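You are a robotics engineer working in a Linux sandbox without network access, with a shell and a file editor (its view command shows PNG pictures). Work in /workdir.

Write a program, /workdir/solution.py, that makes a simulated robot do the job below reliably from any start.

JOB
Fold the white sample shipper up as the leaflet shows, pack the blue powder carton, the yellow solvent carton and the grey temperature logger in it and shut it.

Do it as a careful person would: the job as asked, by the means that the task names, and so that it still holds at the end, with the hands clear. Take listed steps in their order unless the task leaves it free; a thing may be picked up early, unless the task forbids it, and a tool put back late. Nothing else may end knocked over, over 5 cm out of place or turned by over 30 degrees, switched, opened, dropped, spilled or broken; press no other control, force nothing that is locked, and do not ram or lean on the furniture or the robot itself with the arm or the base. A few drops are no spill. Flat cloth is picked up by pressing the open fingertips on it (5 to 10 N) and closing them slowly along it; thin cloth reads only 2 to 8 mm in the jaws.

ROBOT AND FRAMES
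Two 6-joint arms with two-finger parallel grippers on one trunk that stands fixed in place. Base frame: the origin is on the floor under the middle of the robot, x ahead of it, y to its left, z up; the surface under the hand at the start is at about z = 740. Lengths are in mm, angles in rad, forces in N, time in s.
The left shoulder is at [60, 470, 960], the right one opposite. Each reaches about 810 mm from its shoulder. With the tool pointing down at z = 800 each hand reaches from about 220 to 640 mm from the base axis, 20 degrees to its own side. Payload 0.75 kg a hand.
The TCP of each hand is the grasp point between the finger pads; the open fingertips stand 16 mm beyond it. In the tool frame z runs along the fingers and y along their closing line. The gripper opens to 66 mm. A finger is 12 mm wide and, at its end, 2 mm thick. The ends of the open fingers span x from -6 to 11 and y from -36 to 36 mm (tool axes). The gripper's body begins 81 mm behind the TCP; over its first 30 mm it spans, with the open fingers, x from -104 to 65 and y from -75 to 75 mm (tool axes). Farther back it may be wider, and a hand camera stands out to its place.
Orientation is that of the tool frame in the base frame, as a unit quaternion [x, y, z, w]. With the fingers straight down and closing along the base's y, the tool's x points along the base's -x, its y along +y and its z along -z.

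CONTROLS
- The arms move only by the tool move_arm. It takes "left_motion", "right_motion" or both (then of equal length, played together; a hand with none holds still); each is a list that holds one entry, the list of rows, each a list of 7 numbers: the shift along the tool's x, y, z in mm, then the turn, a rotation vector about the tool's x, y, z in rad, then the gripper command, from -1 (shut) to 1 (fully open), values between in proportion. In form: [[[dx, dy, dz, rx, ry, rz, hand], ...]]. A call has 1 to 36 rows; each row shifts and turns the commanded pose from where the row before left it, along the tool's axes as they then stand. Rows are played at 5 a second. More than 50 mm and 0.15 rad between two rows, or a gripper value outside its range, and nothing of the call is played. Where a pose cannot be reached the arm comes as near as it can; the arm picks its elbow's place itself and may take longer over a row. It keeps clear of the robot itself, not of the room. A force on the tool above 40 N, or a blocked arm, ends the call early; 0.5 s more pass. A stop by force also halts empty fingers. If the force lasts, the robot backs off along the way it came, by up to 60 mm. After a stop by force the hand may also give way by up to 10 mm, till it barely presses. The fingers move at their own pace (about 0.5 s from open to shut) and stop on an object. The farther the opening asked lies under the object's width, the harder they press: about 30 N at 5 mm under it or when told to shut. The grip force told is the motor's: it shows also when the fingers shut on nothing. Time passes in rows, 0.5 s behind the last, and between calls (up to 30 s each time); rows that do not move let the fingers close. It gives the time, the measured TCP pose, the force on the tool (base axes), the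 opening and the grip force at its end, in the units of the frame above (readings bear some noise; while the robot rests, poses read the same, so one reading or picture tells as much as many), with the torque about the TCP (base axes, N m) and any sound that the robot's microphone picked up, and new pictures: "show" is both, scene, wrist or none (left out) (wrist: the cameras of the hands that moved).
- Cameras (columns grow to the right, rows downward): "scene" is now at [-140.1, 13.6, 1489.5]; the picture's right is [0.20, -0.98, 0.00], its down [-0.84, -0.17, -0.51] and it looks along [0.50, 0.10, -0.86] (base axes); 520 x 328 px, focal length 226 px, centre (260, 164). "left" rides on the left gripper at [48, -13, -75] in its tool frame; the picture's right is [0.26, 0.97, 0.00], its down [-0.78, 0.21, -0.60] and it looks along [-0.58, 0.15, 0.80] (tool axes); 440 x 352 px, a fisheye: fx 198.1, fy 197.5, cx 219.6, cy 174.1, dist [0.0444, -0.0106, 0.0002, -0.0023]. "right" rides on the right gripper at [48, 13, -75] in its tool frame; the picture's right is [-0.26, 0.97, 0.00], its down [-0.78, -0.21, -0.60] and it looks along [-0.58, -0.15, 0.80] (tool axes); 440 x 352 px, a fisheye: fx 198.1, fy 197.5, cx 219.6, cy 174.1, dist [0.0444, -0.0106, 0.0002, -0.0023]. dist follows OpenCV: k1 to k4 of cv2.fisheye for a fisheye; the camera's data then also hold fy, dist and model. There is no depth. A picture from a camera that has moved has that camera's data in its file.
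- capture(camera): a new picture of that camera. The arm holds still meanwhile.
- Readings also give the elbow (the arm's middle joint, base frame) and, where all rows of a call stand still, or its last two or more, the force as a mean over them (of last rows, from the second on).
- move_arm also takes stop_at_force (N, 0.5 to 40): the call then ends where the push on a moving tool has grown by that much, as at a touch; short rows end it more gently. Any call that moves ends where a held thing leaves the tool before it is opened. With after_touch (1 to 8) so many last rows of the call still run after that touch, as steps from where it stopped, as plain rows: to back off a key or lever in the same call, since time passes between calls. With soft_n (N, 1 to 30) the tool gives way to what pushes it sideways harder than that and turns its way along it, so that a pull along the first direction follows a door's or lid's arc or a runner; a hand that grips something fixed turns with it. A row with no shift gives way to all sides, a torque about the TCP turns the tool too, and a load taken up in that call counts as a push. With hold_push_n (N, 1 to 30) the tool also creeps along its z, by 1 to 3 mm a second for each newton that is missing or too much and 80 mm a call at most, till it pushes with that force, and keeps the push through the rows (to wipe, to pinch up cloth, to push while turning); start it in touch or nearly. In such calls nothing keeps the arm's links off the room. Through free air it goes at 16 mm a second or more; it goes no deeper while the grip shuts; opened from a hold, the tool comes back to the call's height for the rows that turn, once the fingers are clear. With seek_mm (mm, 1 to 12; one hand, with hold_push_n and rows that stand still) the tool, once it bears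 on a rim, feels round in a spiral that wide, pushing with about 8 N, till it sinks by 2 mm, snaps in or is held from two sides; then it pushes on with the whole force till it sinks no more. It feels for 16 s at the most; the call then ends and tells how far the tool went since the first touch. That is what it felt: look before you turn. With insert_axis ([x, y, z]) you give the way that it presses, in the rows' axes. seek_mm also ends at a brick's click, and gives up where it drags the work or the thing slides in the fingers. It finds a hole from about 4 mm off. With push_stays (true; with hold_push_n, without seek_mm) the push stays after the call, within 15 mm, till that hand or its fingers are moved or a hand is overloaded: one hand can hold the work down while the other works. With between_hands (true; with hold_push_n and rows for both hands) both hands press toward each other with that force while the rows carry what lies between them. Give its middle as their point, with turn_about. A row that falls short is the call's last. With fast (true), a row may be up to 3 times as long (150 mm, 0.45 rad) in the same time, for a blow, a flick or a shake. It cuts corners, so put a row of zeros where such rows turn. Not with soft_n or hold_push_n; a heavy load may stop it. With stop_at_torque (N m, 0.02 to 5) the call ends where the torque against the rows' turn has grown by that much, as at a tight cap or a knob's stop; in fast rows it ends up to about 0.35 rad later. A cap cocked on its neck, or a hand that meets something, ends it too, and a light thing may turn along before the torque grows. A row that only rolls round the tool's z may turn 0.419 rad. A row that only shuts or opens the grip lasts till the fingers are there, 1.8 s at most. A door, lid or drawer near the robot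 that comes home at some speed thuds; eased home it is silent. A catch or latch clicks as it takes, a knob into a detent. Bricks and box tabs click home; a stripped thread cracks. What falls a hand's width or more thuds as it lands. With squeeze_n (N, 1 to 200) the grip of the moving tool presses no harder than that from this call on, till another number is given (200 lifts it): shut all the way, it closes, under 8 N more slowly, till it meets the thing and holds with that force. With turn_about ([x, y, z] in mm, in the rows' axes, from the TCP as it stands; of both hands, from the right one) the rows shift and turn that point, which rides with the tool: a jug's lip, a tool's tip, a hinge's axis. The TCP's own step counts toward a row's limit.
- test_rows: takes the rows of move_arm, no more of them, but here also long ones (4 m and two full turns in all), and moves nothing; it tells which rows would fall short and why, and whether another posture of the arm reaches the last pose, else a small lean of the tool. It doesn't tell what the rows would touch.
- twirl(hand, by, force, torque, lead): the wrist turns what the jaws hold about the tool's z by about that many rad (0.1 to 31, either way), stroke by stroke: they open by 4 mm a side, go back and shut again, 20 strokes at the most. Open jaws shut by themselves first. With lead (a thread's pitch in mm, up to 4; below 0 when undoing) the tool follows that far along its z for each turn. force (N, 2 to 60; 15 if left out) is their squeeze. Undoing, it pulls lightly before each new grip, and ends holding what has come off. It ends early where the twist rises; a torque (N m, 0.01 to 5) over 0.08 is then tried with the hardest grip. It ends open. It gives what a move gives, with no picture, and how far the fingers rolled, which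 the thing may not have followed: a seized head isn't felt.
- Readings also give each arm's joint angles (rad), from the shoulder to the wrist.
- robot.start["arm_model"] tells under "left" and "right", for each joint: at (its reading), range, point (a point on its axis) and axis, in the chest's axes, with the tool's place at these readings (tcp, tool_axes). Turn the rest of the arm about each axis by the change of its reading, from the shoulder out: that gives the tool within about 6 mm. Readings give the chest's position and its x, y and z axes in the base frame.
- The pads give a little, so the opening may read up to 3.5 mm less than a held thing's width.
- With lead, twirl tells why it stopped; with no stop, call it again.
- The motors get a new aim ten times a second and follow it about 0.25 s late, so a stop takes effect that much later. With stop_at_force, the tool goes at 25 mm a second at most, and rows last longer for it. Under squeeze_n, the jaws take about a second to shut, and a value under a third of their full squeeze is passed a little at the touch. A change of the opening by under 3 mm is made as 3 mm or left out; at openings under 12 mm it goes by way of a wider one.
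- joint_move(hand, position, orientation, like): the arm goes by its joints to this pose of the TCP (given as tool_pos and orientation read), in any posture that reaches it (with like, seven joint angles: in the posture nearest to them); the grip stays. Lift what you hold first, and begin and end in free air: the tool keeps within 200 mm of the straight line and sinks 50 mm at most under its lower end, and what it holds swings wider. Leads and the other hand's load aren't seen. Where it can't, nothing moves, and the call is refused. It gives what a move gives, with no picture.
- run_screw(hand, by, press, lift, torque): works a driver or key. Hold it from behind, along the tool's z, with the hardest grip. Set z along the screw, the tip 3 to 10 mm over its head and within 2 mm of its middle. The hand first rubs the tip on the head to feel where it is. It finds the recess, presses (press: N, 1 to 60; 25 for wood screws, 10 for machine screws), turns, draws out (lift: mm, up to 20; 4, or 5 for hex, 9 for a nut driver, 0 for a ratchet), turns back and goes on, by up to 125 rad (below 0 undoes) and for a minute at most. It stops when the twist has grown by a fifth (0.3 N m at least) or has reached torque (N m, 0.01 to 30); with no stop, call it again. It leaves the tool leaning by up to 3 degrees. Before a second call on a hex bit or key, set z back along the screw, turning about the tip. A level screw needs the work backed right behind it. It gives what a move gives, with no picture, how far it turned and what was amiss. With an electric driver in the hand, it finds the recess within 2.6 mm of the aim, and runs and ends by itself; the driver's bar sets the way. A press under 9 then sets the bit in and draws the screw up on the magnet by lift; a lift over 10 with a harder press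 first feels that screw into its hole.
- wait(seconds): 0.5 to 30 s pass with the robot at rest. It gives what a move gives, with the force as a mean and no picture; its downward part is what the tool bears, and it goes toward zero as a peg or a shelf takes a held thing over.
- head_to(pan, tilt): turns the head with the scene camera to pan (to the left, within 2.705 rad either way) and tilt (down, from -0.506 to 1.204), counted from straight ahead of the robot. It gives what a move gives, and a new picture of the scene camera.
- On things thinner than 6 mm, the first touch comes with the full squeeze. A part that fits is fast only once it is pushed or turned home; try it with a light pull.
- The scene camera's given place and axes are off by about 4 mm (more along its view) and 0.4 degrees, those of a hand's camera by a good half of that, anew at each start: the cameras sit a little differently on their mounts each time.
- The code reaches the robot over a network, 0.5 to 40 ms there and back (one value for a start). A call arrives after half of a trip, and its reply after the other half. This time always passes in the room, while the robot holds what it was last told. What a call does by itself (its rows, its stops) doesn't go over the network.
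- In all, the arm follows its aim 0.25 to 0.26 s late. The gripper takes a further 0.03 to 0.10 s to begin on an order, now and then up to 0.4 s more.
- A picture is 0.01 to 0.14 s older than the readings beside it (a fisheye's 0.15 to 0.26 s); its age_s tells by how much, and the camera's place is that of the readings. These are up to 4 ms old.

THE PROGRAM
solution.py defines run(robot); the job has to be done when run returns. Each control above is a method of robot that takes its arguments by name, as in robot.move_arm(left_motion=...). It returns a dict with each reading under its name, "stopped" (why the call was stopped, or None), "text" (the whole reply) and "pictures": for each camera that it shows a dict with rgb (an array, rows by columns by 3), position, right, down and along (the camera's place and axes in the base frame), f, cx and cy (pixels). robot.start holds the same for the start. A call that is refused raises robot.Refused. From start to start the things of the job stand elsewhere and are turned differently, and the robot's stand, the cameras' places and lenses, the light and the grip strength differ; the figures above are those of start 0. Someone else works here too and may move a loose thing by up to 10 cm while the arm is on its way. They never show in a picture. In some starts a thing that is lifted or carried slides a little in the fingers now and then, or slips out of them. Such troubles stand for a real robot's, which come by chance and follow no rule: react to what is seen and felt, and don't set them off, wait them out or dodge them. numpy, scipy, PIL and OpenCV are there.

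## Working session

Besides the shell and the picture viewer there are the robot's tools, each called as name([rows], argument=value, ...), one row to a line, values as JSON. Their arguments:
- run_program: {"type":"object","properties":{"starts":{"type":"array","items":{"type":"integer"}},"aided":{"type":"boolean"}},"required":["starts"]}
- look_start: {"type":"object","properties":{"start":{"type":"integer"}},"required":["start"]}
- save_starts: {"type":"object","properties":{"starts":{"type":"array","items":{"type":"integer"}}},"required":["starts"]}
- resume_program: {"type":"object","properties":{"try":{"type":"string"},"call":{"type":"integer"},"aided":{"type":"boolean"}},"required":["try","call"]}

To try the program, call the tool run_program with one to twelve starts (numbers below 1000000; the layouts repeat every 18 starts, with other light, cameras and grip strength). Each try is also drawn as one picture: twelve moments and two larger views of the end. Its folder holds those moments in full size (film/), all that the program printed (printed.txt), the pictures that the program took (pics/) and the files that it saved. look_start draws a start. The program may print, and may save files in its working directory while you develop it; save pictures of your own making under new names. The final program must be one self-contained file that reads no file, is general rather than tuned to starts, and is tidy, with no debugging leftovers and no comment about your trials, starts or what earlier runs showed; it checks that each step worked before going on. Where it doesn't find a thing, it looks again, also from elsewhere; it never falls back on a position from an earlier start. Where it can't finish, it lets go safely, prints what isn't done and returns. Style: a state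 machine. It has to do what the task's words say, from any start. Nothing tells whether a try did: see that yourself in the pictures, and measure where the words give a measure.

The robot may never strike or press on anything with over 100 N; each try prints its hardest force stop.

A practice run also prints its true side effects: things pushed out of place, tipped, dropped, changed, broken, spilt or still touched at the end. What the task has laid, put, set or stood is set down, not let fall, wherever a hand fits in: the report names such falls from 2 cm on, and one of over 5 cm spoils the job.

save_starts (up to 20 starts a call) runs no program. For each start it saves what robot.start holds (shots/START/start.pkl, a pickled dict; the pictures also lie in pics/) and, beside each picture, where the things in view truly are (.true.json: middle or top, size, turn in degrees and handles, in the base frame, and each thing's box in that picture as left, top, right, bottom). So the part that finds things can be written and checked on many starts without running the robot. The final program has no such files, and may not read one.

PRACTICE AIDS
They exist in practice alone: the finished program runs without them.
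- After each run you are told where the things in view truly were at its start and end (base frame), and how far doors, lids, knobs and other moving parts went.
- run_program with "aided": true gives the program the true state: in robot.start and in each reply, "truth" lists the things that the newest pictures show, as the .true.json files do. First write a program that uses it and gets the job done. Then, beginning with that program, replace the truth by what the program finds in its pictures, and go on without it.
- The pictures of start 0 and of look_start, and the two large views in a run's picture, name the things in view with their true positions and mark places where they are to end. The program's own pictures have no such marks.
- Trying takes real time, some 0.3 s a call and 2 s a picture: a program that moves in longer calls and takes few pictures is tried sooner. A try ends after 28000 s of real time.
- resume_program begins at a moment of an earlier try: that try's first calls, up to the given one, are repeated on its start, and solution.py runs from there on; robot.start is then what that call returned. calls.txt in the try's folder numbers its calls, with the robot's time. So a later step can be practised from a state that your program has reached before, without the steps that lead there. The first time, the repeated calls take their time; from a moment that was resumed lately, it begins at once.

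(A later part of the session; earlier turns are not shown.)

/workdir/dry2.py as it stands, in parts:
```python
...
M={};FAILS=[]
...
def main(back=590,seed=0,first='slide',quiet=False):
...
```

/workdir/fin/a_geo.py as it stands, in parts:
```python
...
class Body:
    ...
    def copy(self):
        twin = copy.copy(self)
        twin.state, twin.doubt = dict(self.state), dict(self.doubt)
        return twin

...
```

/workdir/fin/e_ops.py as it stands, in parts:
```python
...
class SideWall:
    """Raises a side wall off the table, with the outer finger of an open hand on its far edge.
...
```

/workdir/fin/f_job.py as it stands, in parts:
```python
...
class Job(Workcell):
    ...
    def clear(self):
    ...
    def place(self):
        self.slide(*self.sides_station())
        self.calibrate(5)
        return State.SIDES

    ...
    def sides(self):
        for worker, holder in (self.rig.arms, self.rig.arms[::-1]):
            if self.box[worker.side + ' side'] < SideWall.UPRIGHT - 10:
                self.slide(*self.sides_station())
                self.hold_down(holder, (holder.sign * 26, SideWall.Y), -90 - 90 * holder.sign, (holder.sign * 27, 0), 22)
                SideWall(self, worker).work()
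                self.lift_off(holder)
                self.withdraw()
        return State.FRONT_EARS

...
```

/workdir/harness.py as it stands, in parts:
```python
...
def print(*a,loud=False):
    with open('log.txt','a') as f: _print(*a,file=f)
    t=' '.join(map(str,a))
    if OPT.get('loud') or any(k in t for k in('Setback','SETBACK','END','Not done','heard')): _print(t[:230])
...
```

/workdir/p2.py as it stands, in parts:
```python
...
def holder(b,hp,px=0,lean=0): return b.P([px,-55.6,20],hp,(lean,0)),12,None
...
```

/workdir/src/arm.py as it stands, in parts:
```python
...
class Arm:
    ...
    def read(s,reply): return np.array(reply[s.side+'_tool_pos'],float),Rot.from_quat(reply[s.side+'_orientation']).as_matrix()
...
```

```bash
cd /workdir && cat fin/e_ops.py && cat mc.py
```

```text
# ---------------------------------------------------------------------------- handling card and items

SPRING_BACK = 0.6
SETTING_TIME = 8
RIM_Y, RIM_Z, WALL_GRIP_X = -55.6, 46.0, 22
FRONT_CHAIN = ('front wall', 'wall top', 'inner wall')


class SideWall:
    """Raises a side wall off the table, with the outer finger of an open hand on its far edge.

    The edge is too thin to get under, so the finger first grips it by friction and lifts it as far
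    as it will go. That leaves a gap, and the next pass takes the wall all the way over.
    """

    LENGTH, WIDTH, SQUEEZE, CREASE_TORQUE, Y, UPRIGHT = 43.5, 46, 4, 100, 15, 81

    def __init__(self, cell, arm):
        self.cell, self.rig, self.arm = cell, cell.rig, arm
        self.panel, self.floor = arm.side + ' side', 0.0

    def finger(self, out, up, width=WIDTH, lean=8):
        """The pose with the outer fingertip so far out from the crease and above the table."""
        sign = self.arm.sign
        return self.cell.over((sign * (86.5 + out), self.Y, self.floor + up), -90, (sign * lean, 0), -sign * width / 2)

    def force(self, angle, inward, around):
        """A force along the wall toward its crease, and round the crease."""
        out = self.arm.sign * level(self.cell.box['yaw'])
        return around * (UP * cos(angle) - out * sin(angle)) - inward * (out * cos(angle) + UP * sin(angle))

    def bite(self):
        """Set the finger on the table and close it against the edge."""
        edge, beside = self.LENGTH * cos(self.cell.box[self.panel]), -self.arm.sign * (self.WIDTH / 2 + 1)
        path = self.arm.path().grip(self.WIDTH).line(self.finger(edge + 7, 12)).line(self.finger(edge + 7, -1), 4)
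        self.rig.play(path.press(-2 * UP, 2), squeeze_n=200)
        self.cell.feel(self.arm, 0, beside)
        self.floor = (self.rig.tool(self.arm) @ (TIP + [0, beside, 0]))[2] - TABLE
        path = self.arm.path().grip(0).line(self.finger(edge + 1, 0), 2, self.force(0, 2 * self.SQUEEZE, -2.5))
        self.rig.play(path.pause(2), squeeze_n=self.SQUEEZE)

    def lift(self):
        path = self.arm.path().ease(UP, 3)
        for angle in (1, 3, 7, 13, 21, 30, 38, 45):
            around = self.CREASE_TORQUE / self.LENGTH * min(1, angle / 8) * max(0, 1 - angle / 40)
            path.line(self.finger(self.LENGTH * cos(angle), self.LENGTH * sin(angle)),
                      force=self.force(0, 2 * self.SQUEEZE, around))
        self.rig.play(path.pause(8))
        self.rig.play(self.arm.path().grip(OPEN).press(NO_FORCE, 2), squeeze_n=200)

    def behind(self, angle, gap=0, overlap=10):
        """The pose with the outer finger behind the wall, reaching a little beyond its edge."""
        lean = np.interp(angle, (30, 75), (12, 25))
        slope = max(angle, 90 - lean)
        out = self.LENGTH * cos(angle) + CARD / 2 * sin(angle) - overlap * cos(slope) + gap
        up = self.LENGTH * sin(angle) + CARD / 2 * (1 - cos(angle)) - overlap * sin(slope)
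        return self.finger(out, max(up, 1.5), self.opening(angle), lean)

    @staticmethod
    def opening(angle):
        return np.interp(angle, (50, 90), (40, 20))

    def turn_over(self, top=147):
        start, push = self.cell.box[self.panel], self.CREASE_TORQUE / (self.LENGTH - 10)
        path = self.arm.path().grip(self.opening(start)).line(self.behind(start, 12), 14)
        path.line(self.behind(start), 4, self.force(0, 3, 0))
        for angle in steps_to(start, top, 7):
            path.grip(self.opening(angle)).line(self.behind(angle), force=self.force(angle, 3 * max(0, 1 - angle / 65), push))
        self.rig.play(path, squeeze_n=200)
        self.rig.wait(SETTING_TIME)
        path, rest = self.arm.path(), SPRING_BACK * top
        for angle in steps_to(top, rest - 20, 14):
            path.grip(self.opening(angle))
            path.line(self.behind(angle), force=self.force(angle, 0, push * max(0, angle - rest) / (top - rest)))
        self.rig.play(path)

    def work(self):
        """Make passes until the wall stands."""
        cell, hover = self.cell, lambda: self.finger(self.LENGTH + 7, 55)
        cell.track(cell.look(cell.route(self.arm, hover(), self.WIDTH)))
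        for _ in range(7):
            if cell.box[self.panel] > self.UPRIGHT:
                return
            if cell.box[self.panel] < 14:
                self.bite()
                self.lift()
                angles = (0, 14, 28, 42)
            else:
                self.turn_over()
                cell.box.expect({f'{self.arm.side} {end} ear': -10 for end in ('front', 'back')}, 8)
                angles = (86, 60, 35, 15)
            views = cell.look(self.arm.path().grip(self.WIDTH).line(hover()))
            cell.track(views, [{self.panel: angle} for angle in angles])
        if cell.box[self.panel] < self.UPRIGHT - 10:
            raise Setback(f'the {self.panel} stays down')


class InnerWall:
    """Pushes the front wall up, rolls the inner wall over it and brings its tabs to their slots.

    One finger does the pushing, at one spot of the inner wall; the other comes down outside the front wall.
    """

    def __init__(self, cell, arm):
        self.cell, self.rig, self.arm = cell, cell.rig, arm

    def finger(self, y, z, width, lean=0):
        return self.cell.over((WALL_GRIP_X, y, z), 180, (0, -lean), width / 2)

    def push(self, path, angles, force, gap=0, step=25):
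        """Go on to where the three hinges have these angles."""
        box, slope = self.cell.box, sum(angles)
        frame = box.frames(dict(zip(FRONT_CHAIN, angles)))['inner wall']
        _, y, z = box.pose.inverse() @ (frame @ [0, -108.8 - np.interp(slope, (0, 40, 90, 180), (39, 33, 28, 30)), -gap])
        width = min(np.interp(slope, (55, 88, 100), (0, 46, OPEN)), y + np.interp(slope, (210, 230, 250), (90, 74, 66)) + 200 * (slope < 180))
        path.grip(width).line(self.finger(y, max(z, 4), width, np.interp(slope, (35, 88), (25, 0))), step, force * frame.R[:, 2])

    def roll(self):
        cell, arm = self.cell, self.arm
        steep = sum(cell.box[hinge] for hinge in FRONT_CHAIN) > 80
        hover = self.finger(-100, 100, OPEN) if steep else self.finger(-180, 70, 0, 25)
        cell.track(cell.look(cell.route(arm, hover, OPEN * steep)))
        wall, top, inner = (cell.box[hinge] for hinge in FRONT_CHAIN)
        path = arm.path()
        if steep:
            self.push(path, (wall, top, inner), 0, 18)
            self.push(path, (wall, top, inner + 6), 3, step=5)
        else:
            wall = max(3, wall - 14)
            self.push(path.line(self.finger(-180, 25, 0, 25)), (wall, top, inner), 0, step=10)
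        for angle in steps_to(wall, 86, 7):
            self.push(path, (angle, top, inner + 6 * steep), 3 if steep else 1.5)
        for bend in steps_to(top + inner, 160, 12):
            self.push(path, (90, min(bend, 90), max(bend - 90, 0)), np.interp(bend, (80, 100), (3, 5)))
        self.rig.play(path.pause(2))
        self.rig.play(arm.path().grip(0).line(self.finger(-50.7, 17, 9.7), 2, NO_FORCE).pause(4))
        if not 6 < self.rig.opening(arm) < 13:
            raise Setback('the inner wall is not folded against the front wall')

    def seat(self):
        """Slide the lightly shut fingers down the wall, which draws the tabs into the slots."""
        path = self.arm.path().ease(-UP, 2).pause(2)
        for push in (8, 15, 21):
            path.line(self.finger(-50.7, 17 - 0.55 * push, 9.7), 1.3, -push * UP).pause(3)
        self.rig.play(path, squeeze_n=8)
        self.rig.play(self.arm.path().press(NO_FORCE, 4))

    def work(self):
        self.roll()
        self.seat()
        self.rig.play(self.arm.path().grip(16, 2).by(8 * UP, 4).grip(OPEN, 3), squeeze_n=200)


class Pinch:
    """A grip on a panel by its faces: where, which way the fingers point on the blank, and which is on top."""

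    def __init__(self, cell, arm, panel, spot, way, flip, depth=0):
        self.cell, self.arm, self.panel, self.depth = cell, arm, panel, depth
        axes = np.array([np.cross(UP * flip, level(way)), UP * flip, level(way)]).T
        self.grip = tips_at((*spot, CARD / 2) + depth * level(way), axes)

    def pose(self, changes=None):
        return self.cell.box.frames(changes)[self.panel] @ self.grip

    def check(self):
        if not 0.8 < self.cell.rig.opening(self.arm) < 5:
            raise Setback(f'the {self.panel} is not between the fingers')

    def take(self, width, posture=None, carried=None):
        """Slide the open fingers over the panel and shut them.

        `posture` gives angles to which the fingers bring some hinges as they shut, and `carried` is
        how the box is held off the table.
        """
        cell, arm, moved = self.cell, self.arm, carried or Pose()
        astride = lambda back: moved @ Pose(self.pose().p, self.pose(posture).R) @ Pose((0, 0, -back))
        route = cell.route(arm, astride(45 + self.depth), width)
        if carried:
            cell.rig.play(route)
        else:
            cell.track(cell.look(route))
        path = arm.path().line(astride(0), 12).grip(0).line(moved @ self.pose(posture), 4)
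        cell.rig.play(path.pause(4), squeeze_n=200)
        cell.box.expect(posture or {}, 3)
        self.check()

    def release(self):
        """Open, draw back and look."""
        return self.cell.look(self.arm.path().grip(20, 3).back(45 + self.depth))

    def fold(self, top, posture):
        """Bend the panel far over till its crease has set, and let it go at its new rest."""
        cell, path = self.cell, self.arm.path()
        start, rest = cell.box[self.panel], SPRING_BACK * top
        path.line(self.pose(posture), 6)
        for angle in steps_to(start, top, 6):
            path.line(self.pose({**posture, self.panel: angle}))
        cell.rig.play(path)
        cell.rig.wait(SETTING_TIME)
        self.check()
        path = self.arm.path()
        for angle in steps_to(top, rest - 4, 6):
            path.line(self.pose({**posture, self.panel: angle}))
        cell.rig.play(path)
        cell.box.expect({self.panel: rest - 2}, 3)
        cell.box.loosen(posture, 4)
        cell.track(self.release(), [{self.panel: angle} for angle in (rest - 2, rest - 30, start)])


class Carry:
    """Takes an item by its long faces and sets it down at the first of some goals that can be reached."""

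    LEANS = (0, 15, -15, 30, -30, 40, -40, 50, -50)

    def __init__(self, cell, arm, item, goals, height):
        self.cell, self.arm, self.item, self.height = cell, arm, item, height
        self.obstacles, self.across = cell.obstacles(arm, item.name), ITEM_SIZES[item.name][1]
        depth = min(12, item.thickness - 12)
        for lean, self.width, heading in itertools.product(self.LEANS, (60, 46), (0, 180)):
            self.grip = tips_at((-10 * sin(lean), 0, depth + 5 * abs(sin(lean))), pointing(heading, (lean, 0)))
            if self.possible(self.descent):
                for self.goal in goals:
                    if self.possible(lambda path: self.retreat(self.transfer(path))):
                        return
        raise Unreachable(f'the {arm.side} hand cannot move the {item.name}')

    def hover(self):
        return self.item.pose @ self.grip @ Pose((0, 0, -60))

    def possible(self, plan):
        try:
            path = self.arm.path().swing(self.hover())
            del path.steps[:]
            return plan(path).gaps(self.obstacles).min() > 0.5
        except Unreachable:
            return False

    def descent(self, path):
        return path.grip(self.width).line(self.hover()).line(self.item.pose @ self.grip, 14).pause(1)

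    def transfer(self, path):
        above = lambda pose: Pose((*pose.p[:2], TABLE + self.height), pose.R) @ self.grip
        path.grip(self.across + 5).line(above(self.item.pose), 16).line(above(self.goal), 30)
        return path.line(self.goal @ self.grip, 12).pause(1)

    def retreat(self, path):
        return path.grip(self.across + 5, 3).back(60)

    def gripped(self):
        return abs(self.cell.rig.opening(self.arm) + 1.5 - self.across) < 5

    def run(self):
        cell, rig, arm, item = self.cell, self.cell.rig, self.arm, self.item
        view, yaw = cell.look(cell.route(arm, self.hover(), self.width))[arm.side], item['yaw']
        if match_item(view, item, 21, cell.tray_round(item)) < 0.35:
            raise Setback(f'the {item.name} is not where it was')
        item.state['yaw'] = yaw + wrap(item['yaw'] - yaw, 180)
        rig.play(self.descent(arm.path()).grip(0, 5), squeeze_n=200)
        if not self.gripped():
            raise Setback(f'the {item.name} is not between the fingers')
        path = self.transfer(arm.path())
        path.steps = [(q, 0, force, lead) for q, _, force, lead in path.steps]
        try:
            rig.play(path)
        except Setback:
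            if self.gripped():
                rig.set_down(arm)
            raise
        if not self.gripped():
            raise Setback(f'the {item.name} has slipped out')
        item.put(self.goal)
        return cell.look(self.retreat(arm.path()))
"""Monte Carlo of dry runs: worst margins per step.  mc.py [runs]"""
import os,sys
os.environ['ONLY']='NOTHING'
exec(open('dry2.py').read().replace("if __name__=='__main__'","if 0"))
W={}
for seed in range(1,1+int(sys.argv[1]) if len(sys.argv)>1 else 13):
    main((590,700,640)[seed%3],seed,quiet=True)
    for k,m in M.items():
        for a,v in m.items():
            if a!='rows': W.setdefault(k,{})[a]=min(W.get(k,{}).get(a,999),v)
for k,m in W.items():
    low={a:round(v) for a,v in m.items() if v<{'hands':28}.get(a,17 if 'reach' in a else 10)}
    if low: print(k,low)
print('failures',len(FAILS))
```

```bash
cd /workdir && cat fin/c_arm.py fin/d_cell.py
```

```text
# ---------------------------------------------------------------------------- the arms

OPEN = 66.0
TIP = np.array([5.0, 0.0, 16.0])
PLATE_EDGE, PLATE_TOP = 185.0, 832.0
NO_FORCE = np.zeros(3)
ROWS_PER_CALL = 36


class Setback(Exception):
    """A step has not worked."""


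class Unreachable(Setback):
    """A planned motion is beyond the arm, or its way is not free."""


def pointing(heading, lean=(0, 0)):
    """Fingers down, the tool's x toward the heading, and the wrist leaning toward x and y."""
    return rot([-lean[1], lean[0], 0]) @ rz(heading) @ np.diag([1.0, -1.0, -1.0])


def tips_at(point, R, beside=0):
    """The tool pose that has the fingertips' middle, or a spot beside it on the closing line, at a point."""
    return Pose(np.asarray(point) - R @ (TIP + [0, beside, 0]), R)


def steps_to(first, last, step):
    """Evenly spaced values that lead from the first to the last, without the first."""
    return np.linspace(first, last, max(1, int(np.ceil(abs(last - first) / step))) + 1)[1:]


def cuboid(xs, ys, zs):
    return np.array(list(itertools.product(xs, ys, zs)), float)


@functools.lru_cache(maxsize=None)
def hand_shape(width):
    """The gripper in its tool frame: the faces of its convex parts, and points all over them."""
    finger = np.vstack([cuboid((0, 10), (0, 2), (16,)), cuboid((-26, 28), (0, 28), (-55,)),
                        cuboid((-22, 20), (4, 26), (-80,))]) + [0, width / 2, 0]
    parts = [finger, finger * [1, -1, 1],
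             cuboid((-18, 15), (-75, 75), (-103, -80)), cuboid((-35, 22), (-28, 28), (-215, -95)),
             cuboid((-104, -35), (-22, 22), (-142, -97)), cuboid((15, 64), (-24, 24), (-96, -70))]
    between = np.array([a + (b - a) * k / 8 for part in parts for a, b in itertools.combinations(part, 2)
                        for k in range(1, 8)])
    between = between[np.unique((between / 14).round(), axis=0, return_index=True)[1]]
    return [np.unique(ConvexHull(part).equations.round(4), axis=0) for part in parts], np.vstack(parts + [between])


class Arm:
    """One arm's planned state, and the commands that get its soft, sticky joints there.

    Joint angles are kept as they would read; `offsets` lead from them to the true angles.
    """

    STIFFNESS = np.array([146, 250, 230, 60, 100, 10.4]) * RAD
    SAG = np.array([0, 0.19, 0.12, 1.0, 0.4, 0])
    DRY_FRICTION = np.array([0.13, 0.38, 0.36, 0.1, 0.2, 0.1])
    LOAD_FRICTION = np.array([0, 0.105, 0, 0, 0, 0])

    def __init__(self, side):
        self.side, self.sign = side, SIGN[side]
        self.offsets, self.slip = np.zeros(6), np.zeros(6)
        self.q = self.command = None
        self.width, self.force = OPEN, NO_FORCE
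        self.rest = Pose((290, -450 * self.sign, 1000), pointing(180))

    def path(self):
        return Path(self)

    def pose_at(self, q):
        return forward(self.side, q + self.offsets)

    def solve(self, pose):
        q = inverse(self.side, pose)
        if q is None or (q - self.offsets < JOINT_LOW).any() or (q - self.offsets > JOINT_HIGH).any():
            raise Unreachable(f'the {self.side} arm does not reach {pose.p.round()}')
        return q - self.offsets

    def jacobian(self, q, point=TIP):
        """How a point of the tool moves, and how the tool turns, with each joint (per radian)."""
        tool, axes, origins = chain(self.side, q + self.offsets)
        return np.vstack([np.cross(axes, tool @ point - origins).T, axes.T])

    def points(self):
        """Points all over the hand and the forearm."""
        tool, _, origins = chain(self.side, self.q + self.offsets)
        forearm = np.linspace(origins[2], origins[3], 15)[:, None] + cuboid(*[(-22, 22)] * 3)
        return np.vstack([tool @ hand_shape(2 * round(self.width / 2))[1], forearm.reshape(-1, 3)])

    def clearance(self, q, width, points):
        """The gap between the hand or forearm and these points, the robot's plate or the table."""
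        tool, _, origins = chain(self.side, q + self.offsets)
        faces, own = hand_shape(2 * round(width / 2))
        placed = tool @ own
        gaps = [np.maximum(placed[:, 0] - PLATE_EDGE, placed[:, 2] - PLATE_TOP).min() + 10,
                placed[own[:, 2] < -50, 2].min() - TABLE]
        local = tool.inverse() @ points
        local = local[np.linalg.norm(local - [0, 0, -100], axis=1) < 190]
        gaps += [(local @ part[:, :3].T + part[:, 3]).max(1).min(initial=60) for part in faces]
        way = unit(origins[3] - origins[2])
        nearest = origins[2] + np.clip((points - origins[2]) @ way, 0, FOREARM)[:, None] * way
        return min(*gaps, np.linalg.norm(points - nearest, axis=1).min(initial=100) - 35)

    def aim(self, q, force, lead):
        """The pose to command so that the arm stands at q and its fingertips exert the force."""
        self.slip = np.clip(self.slip + lead + (q - self.q) / 0.1, -1, 1)
        self.q, self.force = q, force
        tool, axes, origins = chain(self.side, q)
        masses = ((1, origins[1:3].mean(0), 0.8), (2, origins[2:4].mean(0), 0.7), (5, origins[3] + tool.R[:, 2] * 70, 0.9))
        weight = sum(np.cross(axes, centre - origins)[:, 2] * (np.arange(6) <= link) * mass
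                     for link, centre, mass in masses) * -9.81e-3
        push = force @ self.jacobian(q)[:3] / 1000
        friction = self.slip * (self.DRY_FRICTION + self.LOAD_FRICTION * abs(weight - push))
        return forward(self.side, q - self.SAG * weight + push / self.STIFFNESS + friction)

    def row(self, target, width):
        step = self.command.inverse() @ target
        self.command, self.width = target, width
        return [float(value) for value in (*step.p, *rotvec(step.R) * RAD, 2 * width / OPEN - 1)]


class Path:
    """A motion of one arm, built up row by row: joint angles, opening and force at the fingertips."""

    def __init__(self, arm):
        self.arm, self.q, self.width, self.force = arm, arm.q, arm.width, arm.force
        self.steps = []

    @property
    def pose(self):
        return self.arm.pose_at(self.q)

    def _add(self, q, lead=0):
        self.q = q
        self.steps.append((q, self.width, self.force, lead))

    def to(self, pose, force=None):
        """One row to a pose close by."""
        q = self.arm.solve(pose)
        if abs(q - self.q).max() > 60:
            raise Unreachable(f'the {self.arm.side} wrist would flip over')
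        self.force = self.force if force is None else np.array(force, float)
        self._add(q)
        return self

    def line(self, pose, step=25, force=None):
        start, first = self.pose, self.force
        shift, turn = start.distance(pose)
        for part in steps_to(0, 1, 1 / max(shift / step, turn / min(6.3, 0.57 * step), 1)):
            self.to(start.toward(pose, part), None if force is None else first + (force - first) * part)
        return self

    def by(self, shift, step=25):
        return self.line(self.pose.shifted(shift), step)

    def back(self, distance):
        """Withdraw along the fingers."""
        return self.by(-distance * self.pose.R[:, 2])

    def swing(self, pose):
        """Go to a pose by the joints."""
        start, goal = self.q, self.arm.solve(pose)
        poses = [self.arm.pose_at(q) for q in np.linspace(start, goal, 9)]
        pace = (np.array([a.distance(b) for a, b in zip(poses, poses[1:])]) / [40, 7.8]).max()
        for part in steps_to(0, 1, 1 / max(8 * pace, 1)):
            self._add(start + (goal - start) * part)
        return self

    def grip(self, width, rows=0):
        self.width = width
        return self.pause(rows)

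    def press(self, force, rows=3):
        for value in np.linspace(self.force, force, rows + 1)[1:]:
            self.force = value
            self._add(self.q)
        return self

    def ease(self, way, rows):
        """Take up the joints' friction for a motion that will set off this way."""
        lead = np.sign(np.linalg.solve(self.arm.jacobian(self.q), [*way, 0, 0, 0]).round(5)) * 2 / rows
        for _ in range(rows):
            self._add(self.q, lead)
        return self

    def pause(self, rows):
        for _ in range(rows):
            self._add(self.q)
        return self

    def gaps(self, points):
        return np.array([self.arm.clearance(q, width, points) for q, width, _, _ in self.steps])


class Rig:
    """Plays paths on the robot and keeps its newest readings."""

    def __init__(self, robot):
        self.robot, self.reply, self.clicks = robot, robot.start, 0
        self.left, self.right = self.arms = Arm('left'), Arm('right')

    def call(self, name, **arguments):
        try:
            reply = getattr(self.robot, name)(**arguments)
        except self.robot.Refused as refusal:
            raise Unreachable(str(refusal)) from None
        self.reply = {**self.reply, **reply}
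        self.clicks += sum(line.count('click') for line in reply['text'].splitlines() if line.startswith('heard'))
        return reply

    def joints(self, arm):
        return np.delete(self.reply[arm.side + '_joint angles'], 2) / RAD

    def tool(self, arm):
        """Where the tool truly is, by the readings."""
        return arm.pose_at(self.joints(arm))

    def opening(self, arm):
        return self.reply[arm.side + '_width']

    def settle(self, arm, pose):
        """Go to a pose in free air by the robot's own planner, which makes the commanded pose known."""
        like = np.insert(arm.solve(pose), 2, 0) * RAD
        self.call('joint_move', hand=arm.side, position=pose.p.tolist(),
                  orientation=Rotation.from_matrix(pose.R).as_quat().tolist(), like=like.tolist())
        arm.command, arm.q, arm.force, arm.slip = pose, self.joints(arm), NO_FORCE, np.zeros(6)

    def regain(self, arm, width):
        """After a move that ended early: set the opening, draw back from wherever the hand is, and settle."""
        tool, grip = read_tool(self.reply, arm.side), 2 * width / OPEN - 1
        away = unit(tool.R[2] - UP) * 15 * (tool.p[2] < TABLE + 190)
        rows = [[0, 0, 0, 0, 0, 0, grip]] * 4 + [[*away.tolist(), 0, 0, 0, grip]] * 5
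        self.call('move_arm', squeeze_n=200, **{arm.side + '_motion': [rows]})
        arm.width = width
        try:
            self.settle(arm, read_tool(self.reply, arm.side).shifted(12 * UP))
        except Unreachable:
            self.settle(arm, arm.rest)

    def set_down(self, arm):
        """Lower what a hand holds until it touches."""
        tool = read_tool(self.reply, arm.side)
        rows = [[*(-5 * tool.R[2]).tolist(), 0, 0, 0, -1]] * int(np.clip((tool.p[2] - TABLE - 20) / 5, 1, ROWS_PER_CALL))
        self.call('move_arm', stop_at_force=15, **{arm.side + '_motion': [rows]})

    def play(self, *paths, show='none', **options):
        length = max(len(path.steps) for path in paths)
        motions = {path.arm.side + '_motion': [] for path in paths}
        for steps in zip(*(path.pause(length - len(path.steps)).steps for path in paths)):
            moves = [(path.arm, path.arm.command, path.arm.aim(q, force, lead), width)
                     for path, (q, width, force, lead) in zip(paths, steps)]
            pieces = int((np.array([start.distance(end) for _, start, end, _ in moves]) / [49, 8.5]).max()) + 1
            for (arm, start, end, width), rows in zip(moves, motions.values()):
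                rows += [arm.row(start.toward(end, (k + 1) / pieces), width) for k in range(pieces)]
        while rows:
            part = {name: [rows[:ROWS_PER_CALL]] for name, rows in motions.items()}
            for rows in motions.values():
                del rows[:ROWS_PER_CALL]
            reply = self.call('move_arm', show='none' if rows else show, **options, **part)
            short = [line for line in reply['text'].splitlines() if 'out of reach' in line]
            if reply['stopped'] or short:
                raise Setback(f"a move ended early: {reply['stopped'] or short[0]}")
        return reply

    def wait(self, seconds):
        self.call('wait', seconds=seconds)
# ---------------------------------------------------------------------------- looking and moving about

HEAD_PANS, HEAD_TILT = (0.1, -0.3, 0.5), 0.9
POSE_KEYS = ('x', 'y', 'yaw')


def sweep(*hinges):
    """Guesses that take these hinges through all their angles."""
    return [dict(zip(hinges, angles)) for angles in itertools.product(range(0, 91, 10), repeat=len(hinges))]


class Workcell:
    """What is known of the things on the table, and the looks and moves that all steps share."""

    def __init__(self, robot):
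        self.rig = Rig(robot)
        self.left, self.right = self.rig.arms
        self.eyes = Eyes(robot.start)
        self.box = Body('shipper', SHIPPER, CARD)
        self.items = {}
        self.table = None

    def views(self, reply):
        return {camera: self.eyes.view(camera, picture) for camera, picture in reply['pictures'].items()}

    def look(self, *paths):
        """Play the paths, let the arms come to rest and take pictures."""
        length = max(len(path.steps) for path in paths) + 3
        return self.views(self.rig.play(*(path.pause(length - len(path.steps)) for path in paths), show='both'))

    def overview(self, pan=HEAD_PANS[0]):
        return self.views(self.rig.call('head_to', pan=pan, tilt=HEAD_TILT))['scene']

    def vantage_views(self):
        """Views of the table from one place after another."""
        for pan in HEAD_PANS:
            yield self.overview(pan)
        for arm, x in itertools.product(self.rig.arms[::-1], (300, 450)):
            place = Pose((x, -270 * arm.sign, 960), pointing(110 * -arm.sign))
            view = self.look(self.route(arm, place))[arm.side]
            self.withdraw()
            yield view

    def best_fit(self, views, guesses):
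        """Fit the shipper to the views from the likeliest guesses at some of its hinges, and keep the best fit.

        The first guess stands unless another is clearly better. Gives the numbers of edge points
        that speak for the result and against it.
        """
        views, trials = list(views.values()), []
        agreement = lambda box, guess=None: np.sum([Outline(view, box, guess).agreement(view) for view in views], 0)
        others = guesses[1:]
        if len(others) > 3:
            others = sorted(others, key=lambda guess: agreement(self.box, guess) @ [-1, 1])[:3]
        for guess in [guesses[0], *others]:
            box = self.box.copy()
            box.loosen(('x', 'y'), 4)
            box.loosen(['yaw'], 2)
            box.loosen(box.hinges, 0.5)
            box.expect(guess, 6)
            matched, against = self.eyes.fit(box, views), agreement(box)[1]
            trials.append((matched - 2 * against - 8 * bool(trials), matched, against, box))
        _, matched, against, self.box = max(trials, key=lambda trial: trial[0])
        return matched, against

    def track(self, views, guesses=({},)):
        """Follow the shipper in new views, which have to bear it out."""
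        before = self.box
        matched, against = self.best_fit(views, guesses)
        if matched < 25 or against > 6 + matched / 12:
            self.box = before
            raise Setback('the shipper is not as it was expected')

    def find_box(self, views, reach, turn, postures=({},)):
        """Search for the shipper, in each of these postures, within a reach and a turn of where it was expected."""
        guesses = []
        for posture in postures:
            box = self.box.copy()
            box.state.update(posture)
            found = search(views['scene'], box, box['yaw'] + np.arange(-turn, turn + 1, 5), grid(reach, 6))
            if found and found[0][0] >= 10:
                guesses.append({**posture, **dict(zip(POSE_KEYS, found[0][1:]))})
        if not guesses:
            raise Setback('the shipper is not to be seen')
        self.best_fit(views, guesses)

    def inspect(self, postures, *groups):
        """Look at the shipper with every camera, and choose afresh from the postures and each group of guesses.

        The hands keep clear of the first posture, which is to be the tallest.
        """
        views = {}
        self.box.expect(postures[0], 6)
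        for arm in self.rig.arms:
            for pose in self.viewpoints(arm, 1):
                views[arm.side] = self.look(self.route(arm, pose, OPEN))[arm.side]
                self.withdraw()
        views['scene'] = self.overview()
        self.find_box(views, 90, 25, postures)
        for guesses in groups:
            self.best_fit(views, [{hinge: self.box[hinge] for hinge in guesses[0]}, *guesses])
        self.track(views)
        return views

    def find_items(self, names):
        """Find these items on the table, looking from elsewhere for those that do not show."""
        missing, others = list(names), [self.box]
        for view in self.vantage_views():
            for name in list(missing):
                item = make_item(name)
                if find_item(view, item, self.table, others):
                    self.items[name] = item
                    others.append(item)
                    missing.remove(name)
            if not missing:
                return
        raise Setback(f'the {missing[0]} is not to be seen')

    def tray_round(self, item):
        """The pose of the tray if the item is in it, else None."""
        inside = (abs(self.box.pose.inverse() @ item.pose.p)[:2] < [85, 58]).all()
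        return self.box.pose if inside and self.box['front wall'] > 60 else None

    def viewpoints(self, arm, count):
        """Poses, as unlike each other as can be, from which a hand's camera sees the blank."""
        middle, mount = self.box.pose @ BLANK_MIDDLE, self.eyes.mounts[arm.side]
        home, obstacles, options = bearing(shoulder(arm.side) - middle), self.obstacles(arm), []
        leans = [(0, 0)] + [25 * level(home + turn)[:2] for turn in (-90, 0, 90, 180)]
        for distance, turn, lean in itertools.product((230, 310, 400, 480), range(-105, 106, 35), leans):
            R = pointing(home + turn, lean)
            pose = Pose(middle - R @ (mount.R[:, 2] * distance + mount.p), R)
            try:
                q = arm.solve(pose)
            except Unreachable:
                continue
            if pose.p[2] > TABLE + 90 and arm.clearance(q, OPEN, obstacles) > 40:
                options.append((distance, q, pose))
        options = [option for option in options if option[0] <= options[min(len(options) - 1, 30)][0]]
        chosen = options[:1]
        while len(chosen) < min(count, len(options)):
            chosen.append(max(options, key=lambda option: min(
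                np.linalg.norm((option[1] - other[1]) * [3, 2, 2, 1, 1, 0.5]) for other in chosen)))
        return [pose for _, _, pose in sorted(chosen, key=lambda option: option[1][5])]

    def calibrate(self, count):
        """Learn the errors of joints and cameras from views of the flat blank."""
        views = []
        for arm in self.rig.arms:
            for pose in self.viewpoints(arm, count):
                reply = self.rig.play(self.route(arm, pose, OPEN).pause(3), show='wrist')
                views.append(self.views(reply)[arm.side])
            self.withdraw()
        before, scene = self.box.pose, self.overview()
        self.track({'scene': scene})
        if max(self.box.pose.distance(before)) > 5:
            raise Setback('the blank has moved')
        views = [view for view in views if align(view, self.box)]
        self.box.expect({key: self.box[key] for key in POSE_KEYS}, 20)
        self.eyes.fit(self.box, [scene] + views, (14, 10, 6, 3, 2, 2), learn=True)
        self.take_offsets()

    def take_offsets(self):
        for arm in self.rig.arms:
            arm.offsets = self.eyes.joint_offsets(arm.side)

    def feel(self, arm, height, beside=0):
        """Learn from a fingertip that rests on a surface of known height."""
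        tool, corners = self.rig.tool(arm), cuboid((0, 10), (beside - 1, beside + 1), (16,))
        lowest = corners[(tool @ corners)[:, 2].argmin()]
        miss = TABLE + height - (tool @ lowest)[2]
        if abs(miss) < 10:
            self.eyes.learn_height(arm.side, arm.jacobian(self.rig.joints(arm), lowest)[2] * RAD, miss)
            self.take_offsets()

    def obstacles(self, arm, besides=None):
        other = self.left if arm is self.right else self.right
        things = [item.points() for name, item in self.items.items() if name != besides]
        raised = self.box.points()
        return np.vstack([other.points(), self.table.wall, raised[raised[:, 2] > TABLE + 6], *things])

    def route(self, arm, goal, width=None):
        """A free path through the air."""
        start, obstacles, best = arm.path().pose, self.obstacles(arm), (0, None)
        width = arm.width if width is None else width
        detours = [[], [goal.shifted(60 * UP)], [start.shifted(60 * UP)], [start.shifted(60 * UP), goal.shifted(60 * UP)],
                   [Pose(goal @ [0, 0, -70], goal.R)], [start.shifted(130 * UP), goal.shifted(130 * UP)],
                   [arm.rest], [start.shifted(60 * UP), arm.rest, Pose(goal @ [0, 0, -70], goal.R)]]
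        at_ends = min(arm.clearance(q, width, obstacles) for q in (arm.q, arm.solve(goal)))
        for detour in detours:
            path = arm.path().grip(width)
            try:
                for pose in detour + [goal]:
                    path.swing(pose)
            except Unreachable:
                continue
            gap = path.gaps(obstacles).min()
            if gap >= min(20, at_ends - 1):
                return path
            best = max(best, (gap, path), key=lambda entry: entry[0])
        if best[1] is None:
            raise Unreachable(f'the {arm.side} hand has no free way to {goal.p.round()}')
        return best[1]

    def withdraw(self):
        """Take both hands to their places of rest."""
        away = [arm for arm in self.rig.arms if max(arm.path().pose.distance(arm.rest)) > 30]
        if away:
            self.rig.play(*(self.route(arm, arm.rest) for arm in away))

    def over(self, point, heading, lean=(0, 0), beside=0):
        """A pose with the fingers down, given in the box frame."""
        return self.box.pose @ tips_at(point, pointing(heading, lean), beside)

    def hold_down(self, arm, spot, heading, lean, push=20):
        """Press the card on the table with the shut fingertips."""
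        at = lambda height: self.over((*spot, height), heading, lean)
        self.track(self.look(self.route(arm, at(70), 0)))
        self.rig.play(arm.path().line(at(15)).line(at(CARD), 6).press(-push * UP), squeeze_n=200)

    def lift_off(self, *arms):
        self.rig.play(*(arm.path().press(NO_FORCE, 2).back(60) for arm in arms))
```

```bash
cd /workdir && cat dry2.py tune.py harness.py
```

```text
"""dry run of fin/ against a fake robot: reach and clearance margins per step.  usage: dry2.py [x of P1] [seed for offsets]"""
import re,sys,inspect,pickle,glob
import os
SUBS=eval(os.environ.get('SUBS','[]'))
for f in sorted(glob.glob('fin/[a-f]_*.py')):
    src=open(f).read()
    for a_,b_ in SUBS: src=src.replace(a_,b_)
    exec(compile(src,f,'exec'))
np.set_printoptions(precision=1,suppress=True,linewidth=200,legacy='1.25')
class Fake:
    Refused=KeyError
    start=pickle.load(open('shots/2/start.pkl','rb'))
M={};FAILS=[]
def caller():
    names=[];f=sys._getframe(2)
    while f: names.append(f.f_code.co_name);f=f.f_back
    names=[n for n in names if n not in('play2','worst','trial')]
    names=[n for n in names if n not in('<genexpr>','<module>','look','<lambda>','main')]
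    return '.'.join(names[::-1][:3])
def play(self,*paths,show='none',**o):
    n=max(len(p.steps) for p in paths);key=caller();m=M.setdefault(key,dict(rows=0));m['rows']+=n
    def put(k,v): m[k]=min(m.get(k,999),v)
    B=J.box.points();B=B[B[:,2]>747]
    for steps in zip(*(p.pause(n-len(p.steps)).steps for p in paths)):
        for p,(q,w,f,l) in zip(paths,steps):
            a=p.arm;a.q,a.width,a.force=q,w,f;s=a.side[0];put(s+'reach',10+606-np.linalg.norm(chain(a.side,q)[2][3]-shoulder(a.side)))
            for j in (1,4,5): put(f'{s}q{j+1}',min(q[j]-JOINT_LOW[j],JOINT_HIGH[j]-q[j])*(2 if j!=1 else 4)+10)
            T=a.pose_at(q);faces,own=hand_shape(2*round(w/2));P=T@own
            put(s+'plate',np.maximum(P[:,0]-PLATE_EDGE,P[:,2]-PLATE_TOP).min());put(s+'low',P[own[:,2]<-50,2].min()-TABLE)
            L=T.inverse()@B
            put(s+'box',min((L@E[:,:3].T+E[:,3]).max(1).min(initial=99) for E in faces[2:]))
            if f[2]<-15 and 'shut' not in key and 'rim' not in key: put(s+'fing',10+min((L@E[:,:3].T+E[:,3]).max(1).min(initial=99) for E in faces[:2]))
            if J.items and 'pack' not in key: put(s+'item',min(((T.inverse()@np.vstack([i.points() for i in J.items.values()]))@E[:,:3].T+E[:,3]).max(1).min() for E in faces))
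        a,b=self.arms;T=a.pose_at(a.q);L=T.inverse()@b.points()
        put('hands',min((L@E[:,:3].T+E[:,3]).max(1).min() for E in hand_shape(2*round(a.width/2))[0]))
    return dict(pictures={})
def play2(self,*p,**k): self.clicks+='press_rim' in caller() or 'seat' in caller();return play(self,*p,**k)
Rig.play=play2
Rig.wait=lambda s,t:None
Rig.tool=lambda s,a:a.pose_at(a.q)
def opening(s,a):
    return {'check':2,'gripped':31,'tip':46,'turn_over':46}.get(sys._getframe(1).f_code.co_name,8.5)
Rig.opening=opening
def track(s,views,guesses=({},),slack=4):
    g=list(guesses);k=list(g[0])
    if k: s.box.expect(g[2] if g[0][k[0]]==0 and 'side' in k[0] else g[0],1)
    if 'ears' not in caller() and 'fold' in caller() and 'back wall' in s.box.state: s.box.state['back wall']=42
    if NOISE and not s.holding_tray and caller().endswith('stroke'):
        for k,d in (('x',5),('y',5),('yaw',3)): s.box.state[k]+=rng.uniform(-d,d)
Workcell.track=track
Workcell.look=lambda s,*p:(s.rig.play(*(q.pause(3) for q in p)),collections.defaultdict(int))[1]
Workcell.find_box=Workcell.feel=Workcell.find_items=lambda *a:None
Workcell.overview=lambda *a:None
Workcell.calibrate=lambda s,n:None
match_item=lambda *a:1
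Workcell.inspect=lambda *a:None
def main(back=590,seed=0,first='slide',quiet=False):
    global J,NOISE,rng
    NOISE=seed>0;rng=np.random.default_rng(seed);M.clear()
    J=Job(Fake());J.rig.clicks=0
    for a in J.rig.arms: a.offsets=rng.normal(size=6)*NOISE;a.q=a.solve(a.rest)
    J.table=type('T',(),dict(back=back,wall=cuboid([back],range(20,500,10),range(740,1000,20)),margin=lambda s,p:99))()
    J.box.expect(dict(x=431,y=225,yaw=100),1)
    for k,n in enumerate(SLOTS): J.items[n]=make_item(n);J.items[n].state.update(x=310+80*k,y=-244)
    try:
        for f in (J.place,J.sides,J.front_ears,J.back_ears,J.front_wall,J.front_wall,J.lock,J.lid,J.tucks,J.tucks,J.tucks,J.pack,J.pack,J.pack,J.shut): f()
    except Setback as e:
        import traceback;FAILS.append(1);print('FAILED',back,seed,e,[(f.name,f.lineno) for f in traceback.extract_tb(e.__traceback__)[2:6]])
    for k,m in M.items():
        low={a:round(v) for a,v in m.items() if a!='rows' and v<(45 if a=='hands' else 25)-13*quiet}
        if low and re.search(os.environ.get('ONLY',''),k): print(k,m['rows'],low)
    if not quiet: print('rows',sum(m['rows'] for m in M.values()))
if __name__=='__main__': main(*map(int,sys.argv[1:3]),quiet=len(sys.argv)>3)
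"""search of free parameters in a dry run: tune.py name"""
import os,sys
CASES={
'sides':([("(holder.sign * 30, SideWall.Y), -90, (holder.sign * 20, 0)","(holder.sign * T[0], SideWall.Y), -90+T[1]*(holder.sign if T[4] else 1), (holder.sign * T[2], T[3])")],'sides',[(20,30),(0,-15,-30,-60,-90,90),(20,25,30),(0,15),(1,)]),
'fe':([("(0, 165), 90, (0, 20)","(T[0], T[1]), T[2], (T[3], T[4])")],'front_ears',[(0,),(165,190),(90,130,180,-90,-135),(0,),(20,32)]),
'be':([("(0, -120), 180, (0, -25)","(T[0], T[1]), T[2], (T[3], T[4])")],'back_ears',[(0,),(-120,-135),(180,150,210),(0,),(-25,-35,-42)]),
'rock':([("(0, -90), 180, (0, -28)","(T[0], T[1]), T[2], (T[3], T[4])")],'front_wall',[(0,25),(-90,),(180,150,210),(0,15),(-28,-36,-44)]),
'roll':([("(0, 47), -90, (0, 36)","(T[0], T[1]), T[2], (T[3], T[4])")],'front_wall',[(0,-12),(47,),(-90,-120,-150,180,-60),(0,-15,-25),(28,36,42)]),
'flap':([("(-45, 232), -55, -1","(T[0], 232), T[1], -1"),("self.over((0, RIM_Y, z), 180)","self.over((T[2], RIM_Y, z), 180, (T[3], 0))")],'lid',[(-45,-52),(-55,-50),(25,35,45),(0,)]),
}
subs,step,ranges=CASES[sys.argv[1]];os.environ['SUBS']=repr(subs)
src=open('dry2.py').read().replace("if __name__=='__main__'","if 0")
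T=[r[0] for r in ranges]
src=src.replace("for f in (J.place,J.sides,J.front_ears,J.back_ears,J.front_wall,J.lock,J.lid,J.tucks,J.tucks,J.tucks,J.pack,J.pack,J.pack,J.shut): f()",
"""for n in 'place sides front_ears back_ears front_wall lock lid tucks tucks3 tucks pack pack pack shut'.split():
            if n==step: return
            getattr(J,n.rstrip('3'))()""")
exec(src);main();J0=J;res=[]
for T in itertools.product(*ranges):
    J=copy.deepcopy(J0);M.clear()
    try: getattr(J,step)();[J.tucks() for _ in range(3*(step=='lid'))]
    except Setback as e: continue
    keys={'rock':'rock','roll':r'^front_wall(\.lift_off)?$'}.get(sys.argv[1],'')
    w={}
    for k,m in M.items():
        if 'slide' in k or not re.search(keys,k): continue
        for a,v in m.items():
            if a!='rows': w[a]=min(w.get(a,999),v)
    res.append((w['hands'],T,{a:round(v) for a,v in w.items() if v<22 and a!='hands'}))
for r in sorted(res,key=lambda r:-r[0])[:int(sys.argv[2]) if len(sys.argv)>2 else 12]: print(round(r[0]),*r[1:])
# ---- practice harness: snapshots, truth against estimates
import pickle, sys, time, traceback
np.set_printoptions(precision=1, suppress=True, linewidth=250, legacy='1.25')
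SHORT={'left side':'LS','right side':'RS','left front ear':'LFE','right front ear':'RFE','left back ear':'LBE','right back ear':'RBE','front wall':'FW','wall top':'WT','inner wall':'IW','back wall':'BW','lid':'LID','flap':'FL','left wing':'LW','right wing':'RW'}
TRUE_NAMES={'lid flap':'flap','left lid wing':'left wing','right lid wing':'right wing'}
ITEM_TRUE={'logger':'grey temperature logger','blue carton':'blue powder carton','yellow carton':'yellow solvent carton'}
H=dict(calls=0,truth={},off=np.zeros(2),t0=time.time())
_print=print
def print(*a,loud=False):
    with open('log.txt','a') as f: _print(*a,file=f)
    t=' '.join(map(str,a))
    if OPT.get('loud') or any(k in t for k in('Setback','SETBACK','END','Not done','heard')): _print(t[:230])
def where(n=2):
    f=sys._getframe(2);out=[]
    while f:
        if f.f_code.co_name[0] not in '<_' and f.f_code.co_name not in('run','look','step','track','play'): out.append(f.f_code.co_name)
        f=f.f_back
    return '.'.join(out[:n][::-1])
_call=Rig.call
def _c(self,name,**kw):
    w=where(3);shown=name=='move_arm' and any(s in w for s in OPT.get('show',()))
    if shown: kw['show']='both'
    H['calls']+=1;r=_call(self,name,**kw)
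    for t in r.get('truth',[]): H['truth'][t['name']]=t
    for c,p in r.get('pictures',{}).items():
        pickle.dump({**p,'rgb':cv2.imencode('.png',p['rgb'])[1]},open(f"c{H['calls']}_{c}.pic",'wb'))
    H.setdefault('ring',[]);H['last_reply']={k:v for k,v in r.items() if k not in('pictures','truth')}
    with open('replies.pkl','ab') as f: pickle.dump((H['calls'],name,w,kw,H['last_reply'],r.get('truth')),f)
    for l in r['text'].splitlines():
        if l.startswith('heard'): print(H['calls'],where(),l)
    if shown:
        b=H['job'].box.pose;A=true_angles();last=H.setdefault('last',{});ch={SHORT[n]:round(a) for n,a in A.items() if n in SHORT and abs(a-last.get(n,0))>1.5};last.update({n:a for n,a in A.items() if n in SHORT and SHORT[n] in ch})
        t=H['truth'].get('white sample shipper',{})
        print(H['calls'],' >',where(2),*[f"{a.side[0]} {b.inverse()@(self.tool(a)@TIP)} F{(b.R.T@self.reply[a.side+'_contact_force']).round()} w{self.opening(a)}" for a in self.arms if a.side+'_motion' in kw],*[f'{v:.0f}' for v in (*t.get('centre',[]),t.get('yaw',0),t.get('tilt',0))],*[f'{k}{v}' for k,v in ch.items()])
    return r
Rig.call=_c
def true_angles():
    return {TRUE_NAMES.get(n[21:],n[21:]):t['now'] for n,t in H['truth'].items() if 'now' in t and n.startswith('white sample shipper')}
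def report(cell,full=False):
    b=cell.box;t=H['truth'].get('white sample shipper')
    if t is None: return f"est {b['x']:.0f} {b['y']:.0f} {b['yaw']:.0f} "+' '.join(f'{SHORT[k]}{b[k]:.0f}' for k in SHORT if abs(b[k])>3)
    A=true_angles();last=H.setdefault('last',{});out=[]
    for k,a in A.items():
        if k in SHORT and (abs(a-last.get(k,0))>2.5 or abs(b[k]-a)>4 or full and abs(a)>3): out.append(f'{SHORT[k]}{a:.0f}({b[k]-a:+.0f})');last[k]=a
    z='' if t['centre'][2]<743 and not t['tilt'] else f" z{t['centre'][2]:.0f} tilt{t['tilt']}"
    return f"at {t['centre'][0]:.0f} {t['centre'][1]:.0f} {t['yaw']:.0f}{z} err {b['x']-t['centre'][0]:.0f} {b['y']-t['centre'][1]:.0f} {wrap(b['yaw']-t['yaw']):.0f} "+' '.join(out)
_fit=Eyes.fit
def _f(self,body,views,*a,**k):
    n=_fit(self,body,views,*a,**k);H.setdefault('fits',[]).append(f"{n}-{sum(Outline(v,body).agreement(v)[1] for v in views):.0f}");return n
Eyes.fit=_f
_track=Workcell.best_fit
def _t(self,views,*a,**k):
    H['fits']=[]
    try: return _track(self,views,*a,**k)
    finally: print(H['calls'],where(),' '.join(H['fits']),report(self))
Workcell.best_fit=_t
_cal=Workcell.calibrate
def _k(self,n):
    _cal(self,n);print(H['calls'],'cal',H['fits'][-1],report(self),self.left.offsets,self.right.offsets)
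Workcell.calibrate=_k
_learn=Eyes.learn_height
def _l(self,side,slopes,miss): print(H['calls'],where(),side,'miss %.1f'%miss);_learn(self,side,slopes,miss)
Eyes.learn_height=_l
def item_err(it):
    t=H['truth'].get(ITEM_TRUE[it.name])
    return f"{it.name[:4]} {it['x']:.0f} {it['y']:.0f} {it['yaw']:.0f}"+(f" (err {it['x']-t['centre'][0]:.0f} {it['y']-t['centre'][1]:.0f} {wrap(it['yaw']-t['yaw'],180):.0f}{' TILT %d'%t['tilt'] if t['tilt'] else ''})" if t else '')
_items=Workcell.find_items
def _i(self,names):
    _items(self,names);print(H['calls'],'items',*[item_err(self.items[n]) for n in names])
Workcell.find_items=_i
_match=match_item
def match_item(view,item,reach,*a):
    s=_match(view,item,reach,*a)
    if where(1) not in('find_item',) and view.camera!='scene': print(H['calls'],'match %.2f'%s,item_err(item))
    return s
_play=Rig.play
def _p(self,*paths,**k):
    global ROWS_PER_CALL
    ROWS_PER_CALL=OPT.get('split',36) if any(s in where(3) for s in OPT.get('show',())) else 36
    return _play(self,*paths,**k)
Rig.play=_p
class _Pk(pickle.Pickler):
    def persistent_id(s,o):
        if o is H['robot']: return 'robot'
        if isinstance(o,type) and globals().get(o.__name__) is o: return o.__name__
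class _Un(pickle.Unpickler):
    def persistent_load(s,k): return H['robot'] if k=='robot' else globals()[k]
class Halt(Exception): pass
def _state(name):
    f=getattr(Job,name)
    def step(self):
        self.rig.reply={k:v for k,v in self.rig.reply.items() if k!='pictures'}
        _Pk(open(f"snap{H['calls']}.pkl",'wb')).dump((self,{k:H[k] for k in('calls','truth')}))
        print(f"== {H['calls']} {self.state.name} t={self.rig.reply['time_s']:.0f} real={time.time()-H['t0']:.0f}")
        if self.state.name in OPT.get('stop',''): raise Halt
        try: return f(self)
        except Setback as e:
            print(H['calls'],'SETBACK',[(x.name,x.lineno) for x in traceback.extract_tb(e.__traceback__)[1:] if x.name[0]!='_'][:4]);H['sb']=H.get('sb',0)+1
            if H['sb']>OPT.get('setbacks',4): print(e);raise Halt
            raise
    setattr(Job,name,step)
for _n in 'survey calibrate_arms clear place sides front_ears back_ears front_wall lock lid tucks pack shut check'.split(): _state(_n)
def run(robot):
    H['robot']=robot
    if OPT.get('resume'):
        job,h=_Un(open('/workdir/runs/'+OPT['resume']+'.pkl','rb')).load();H.update(h)
    else: job=Job(robot)
    H['job']=job
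    if OPT.get('pre'): exec(OPT['pre'])
    try: job.run()
    except Halt: print('halted')
    print('END',f"t={job.rig.reply['time_s']:.0f} real={time.time()-H['t0']:.0f}",report(job,True))
```

```bash
cd /workdir && cat > tune2.py <<'EOF'
"""sides holder search over several tables and seeds"""
import os,sys
os.environ['SUBS']=repr([("(holder.sign * 26, SideWall.Y), -90 - 90 * holder.sign, (holder.sign * 27, 0), 22","(holder.sign * T[0], SideWall.Y), T[1], (holder.sign * T[2], T[3]), 22"),
 ("for worker, holder in (self.rig.arms, self.rig.arms[::-1]):","for worker, holder in (self.rig.arms, self.rig.arms[::-1])[WHO:WHO+1]:")])
src=open('dry2.py').read().replace("if __name__=='__main__'","if 0")
src=src.replace("for f in (J.place,J.sides,J.front_ears,J.back_ears,J.front_wall,J.front_wall,J.lock,J.lid,J.tucks,J.tucks,J.tucks,J.pack,J.pack,J.pack,J.shut): f()","J.place()")
os.environ['ONLY']='NOTHING'
exec(src)
WHO=int(sys.argv[1]);Js=[]
for back,seed in((590,1),(640,2),(700,3),(700,4)): main(back,seed,quiet=True);Js.append(J)
def trial(t):
    global T,J
    T=t;w={}
    for J0 in Js:
        J=copy.deepcopy(J0);M.clear()
        try: J.sides()
        except Setback as e: return None
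        for k,m in M.items():
            if 'slide' in k: continue
            for a,v in m.items():
                if a!='rows': w[a]=min(w.get(a,999),v)
    return w['hands'],T,{a:round(v) for a,v in w.items() if v<25 and a!='hands'}
import multiprocessing as mp
with mp.Pool(os.cpu_count()) as p: res=[r for r in p.map(trial,list(itertools.product((26,),(-90,-120,-150,180,-60,-30,0),(20,27),(-13,0,13)))) if r]
for r in sorted(res,key=lambda r:-r[0])[:14]: print(round(r[0]),*r[1:])
EOF
nproc; (time python3 tune2.py 0) 2>&1 | head -20; python3 tune2.py 1; grep -n "SIGN" fin/a_geo.py | head -3
```

```text
2
34 (26, 180, 27, 0) {'lq5': 21, 'lplate': 20}
34 (26, 180, 27, -13) {'lq5': 21, 'lplate': 20}
33 (26, -150, 27, -13) {'lq5': 21, 'lplate': 20}
33 (26, -120, 27, 0) {'lq5': 21, 'lplate': 20}
32 (26, -60, 27, -13) {'lq5': 21, 'lplate': 20}
32 (26, -150, 27, 0) {'lq5': 21, 'lplate': 20}
30 (26, -120, 27, -13) {'lq5': 21, 'lplate': 20}
28 (26, -150, 20, -13) {'lq5': 21, 'lplate': 20}
26 (26, 180, 20, 0) {'lq5': 21, 'lplate': 20}
26 (26, -60, 20, -13) {'lq5': 21, 'lplate': 20}
25 (26, 180, 20, -13) {'lq5': 21, 'lplate': 20}
24 (26, -90, 27, 0) {'lq5': 21, 'lplate': 20}
23 (26, -150, 20, 0) {'lq5': 21, 'lplate': 20}
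23 (26, -90, 27, -13) {'lq5': 21, 'lplate': 20}

real	0m18.968s
user	0m31.185s
sys	0m0.098s
43 (26, 0, 27, -13) {'lplate': 2}
42 (26, 0, 27, 13) {'lq5': 24}
38 (26, -30, 27, 0) {'lq5': 18, 'lq6': 13}
36 (26, -150, 27, 13) {}
36 (26, -30, 27, 13) {'lq5': 24}
35 (26, -60, 27, 13) {'lq5': 25}
34 (26, 0, 20, 13) {}
33 (26, 0, 20, -13) {'lplate': 14}
32 (26, -90, 27, 0) {'lq5': 19}
31 (26, -60, 20, 13) {}
31 (26, -120, 27, -13) {'lplate': 23}
31 (26, -90, 27, 13) {}
30 (26, -90, 27, -13) {'lplate': 25}
30 (26, -150, 20, 13) {}
109:SIGN = {'left': -1.0, 'right': 1.0}
116:    return np.array([60.0, -470.0 * SIGN[side], 960.0])
121:    sign, origin = SIGN[side], shoulder(side)
```

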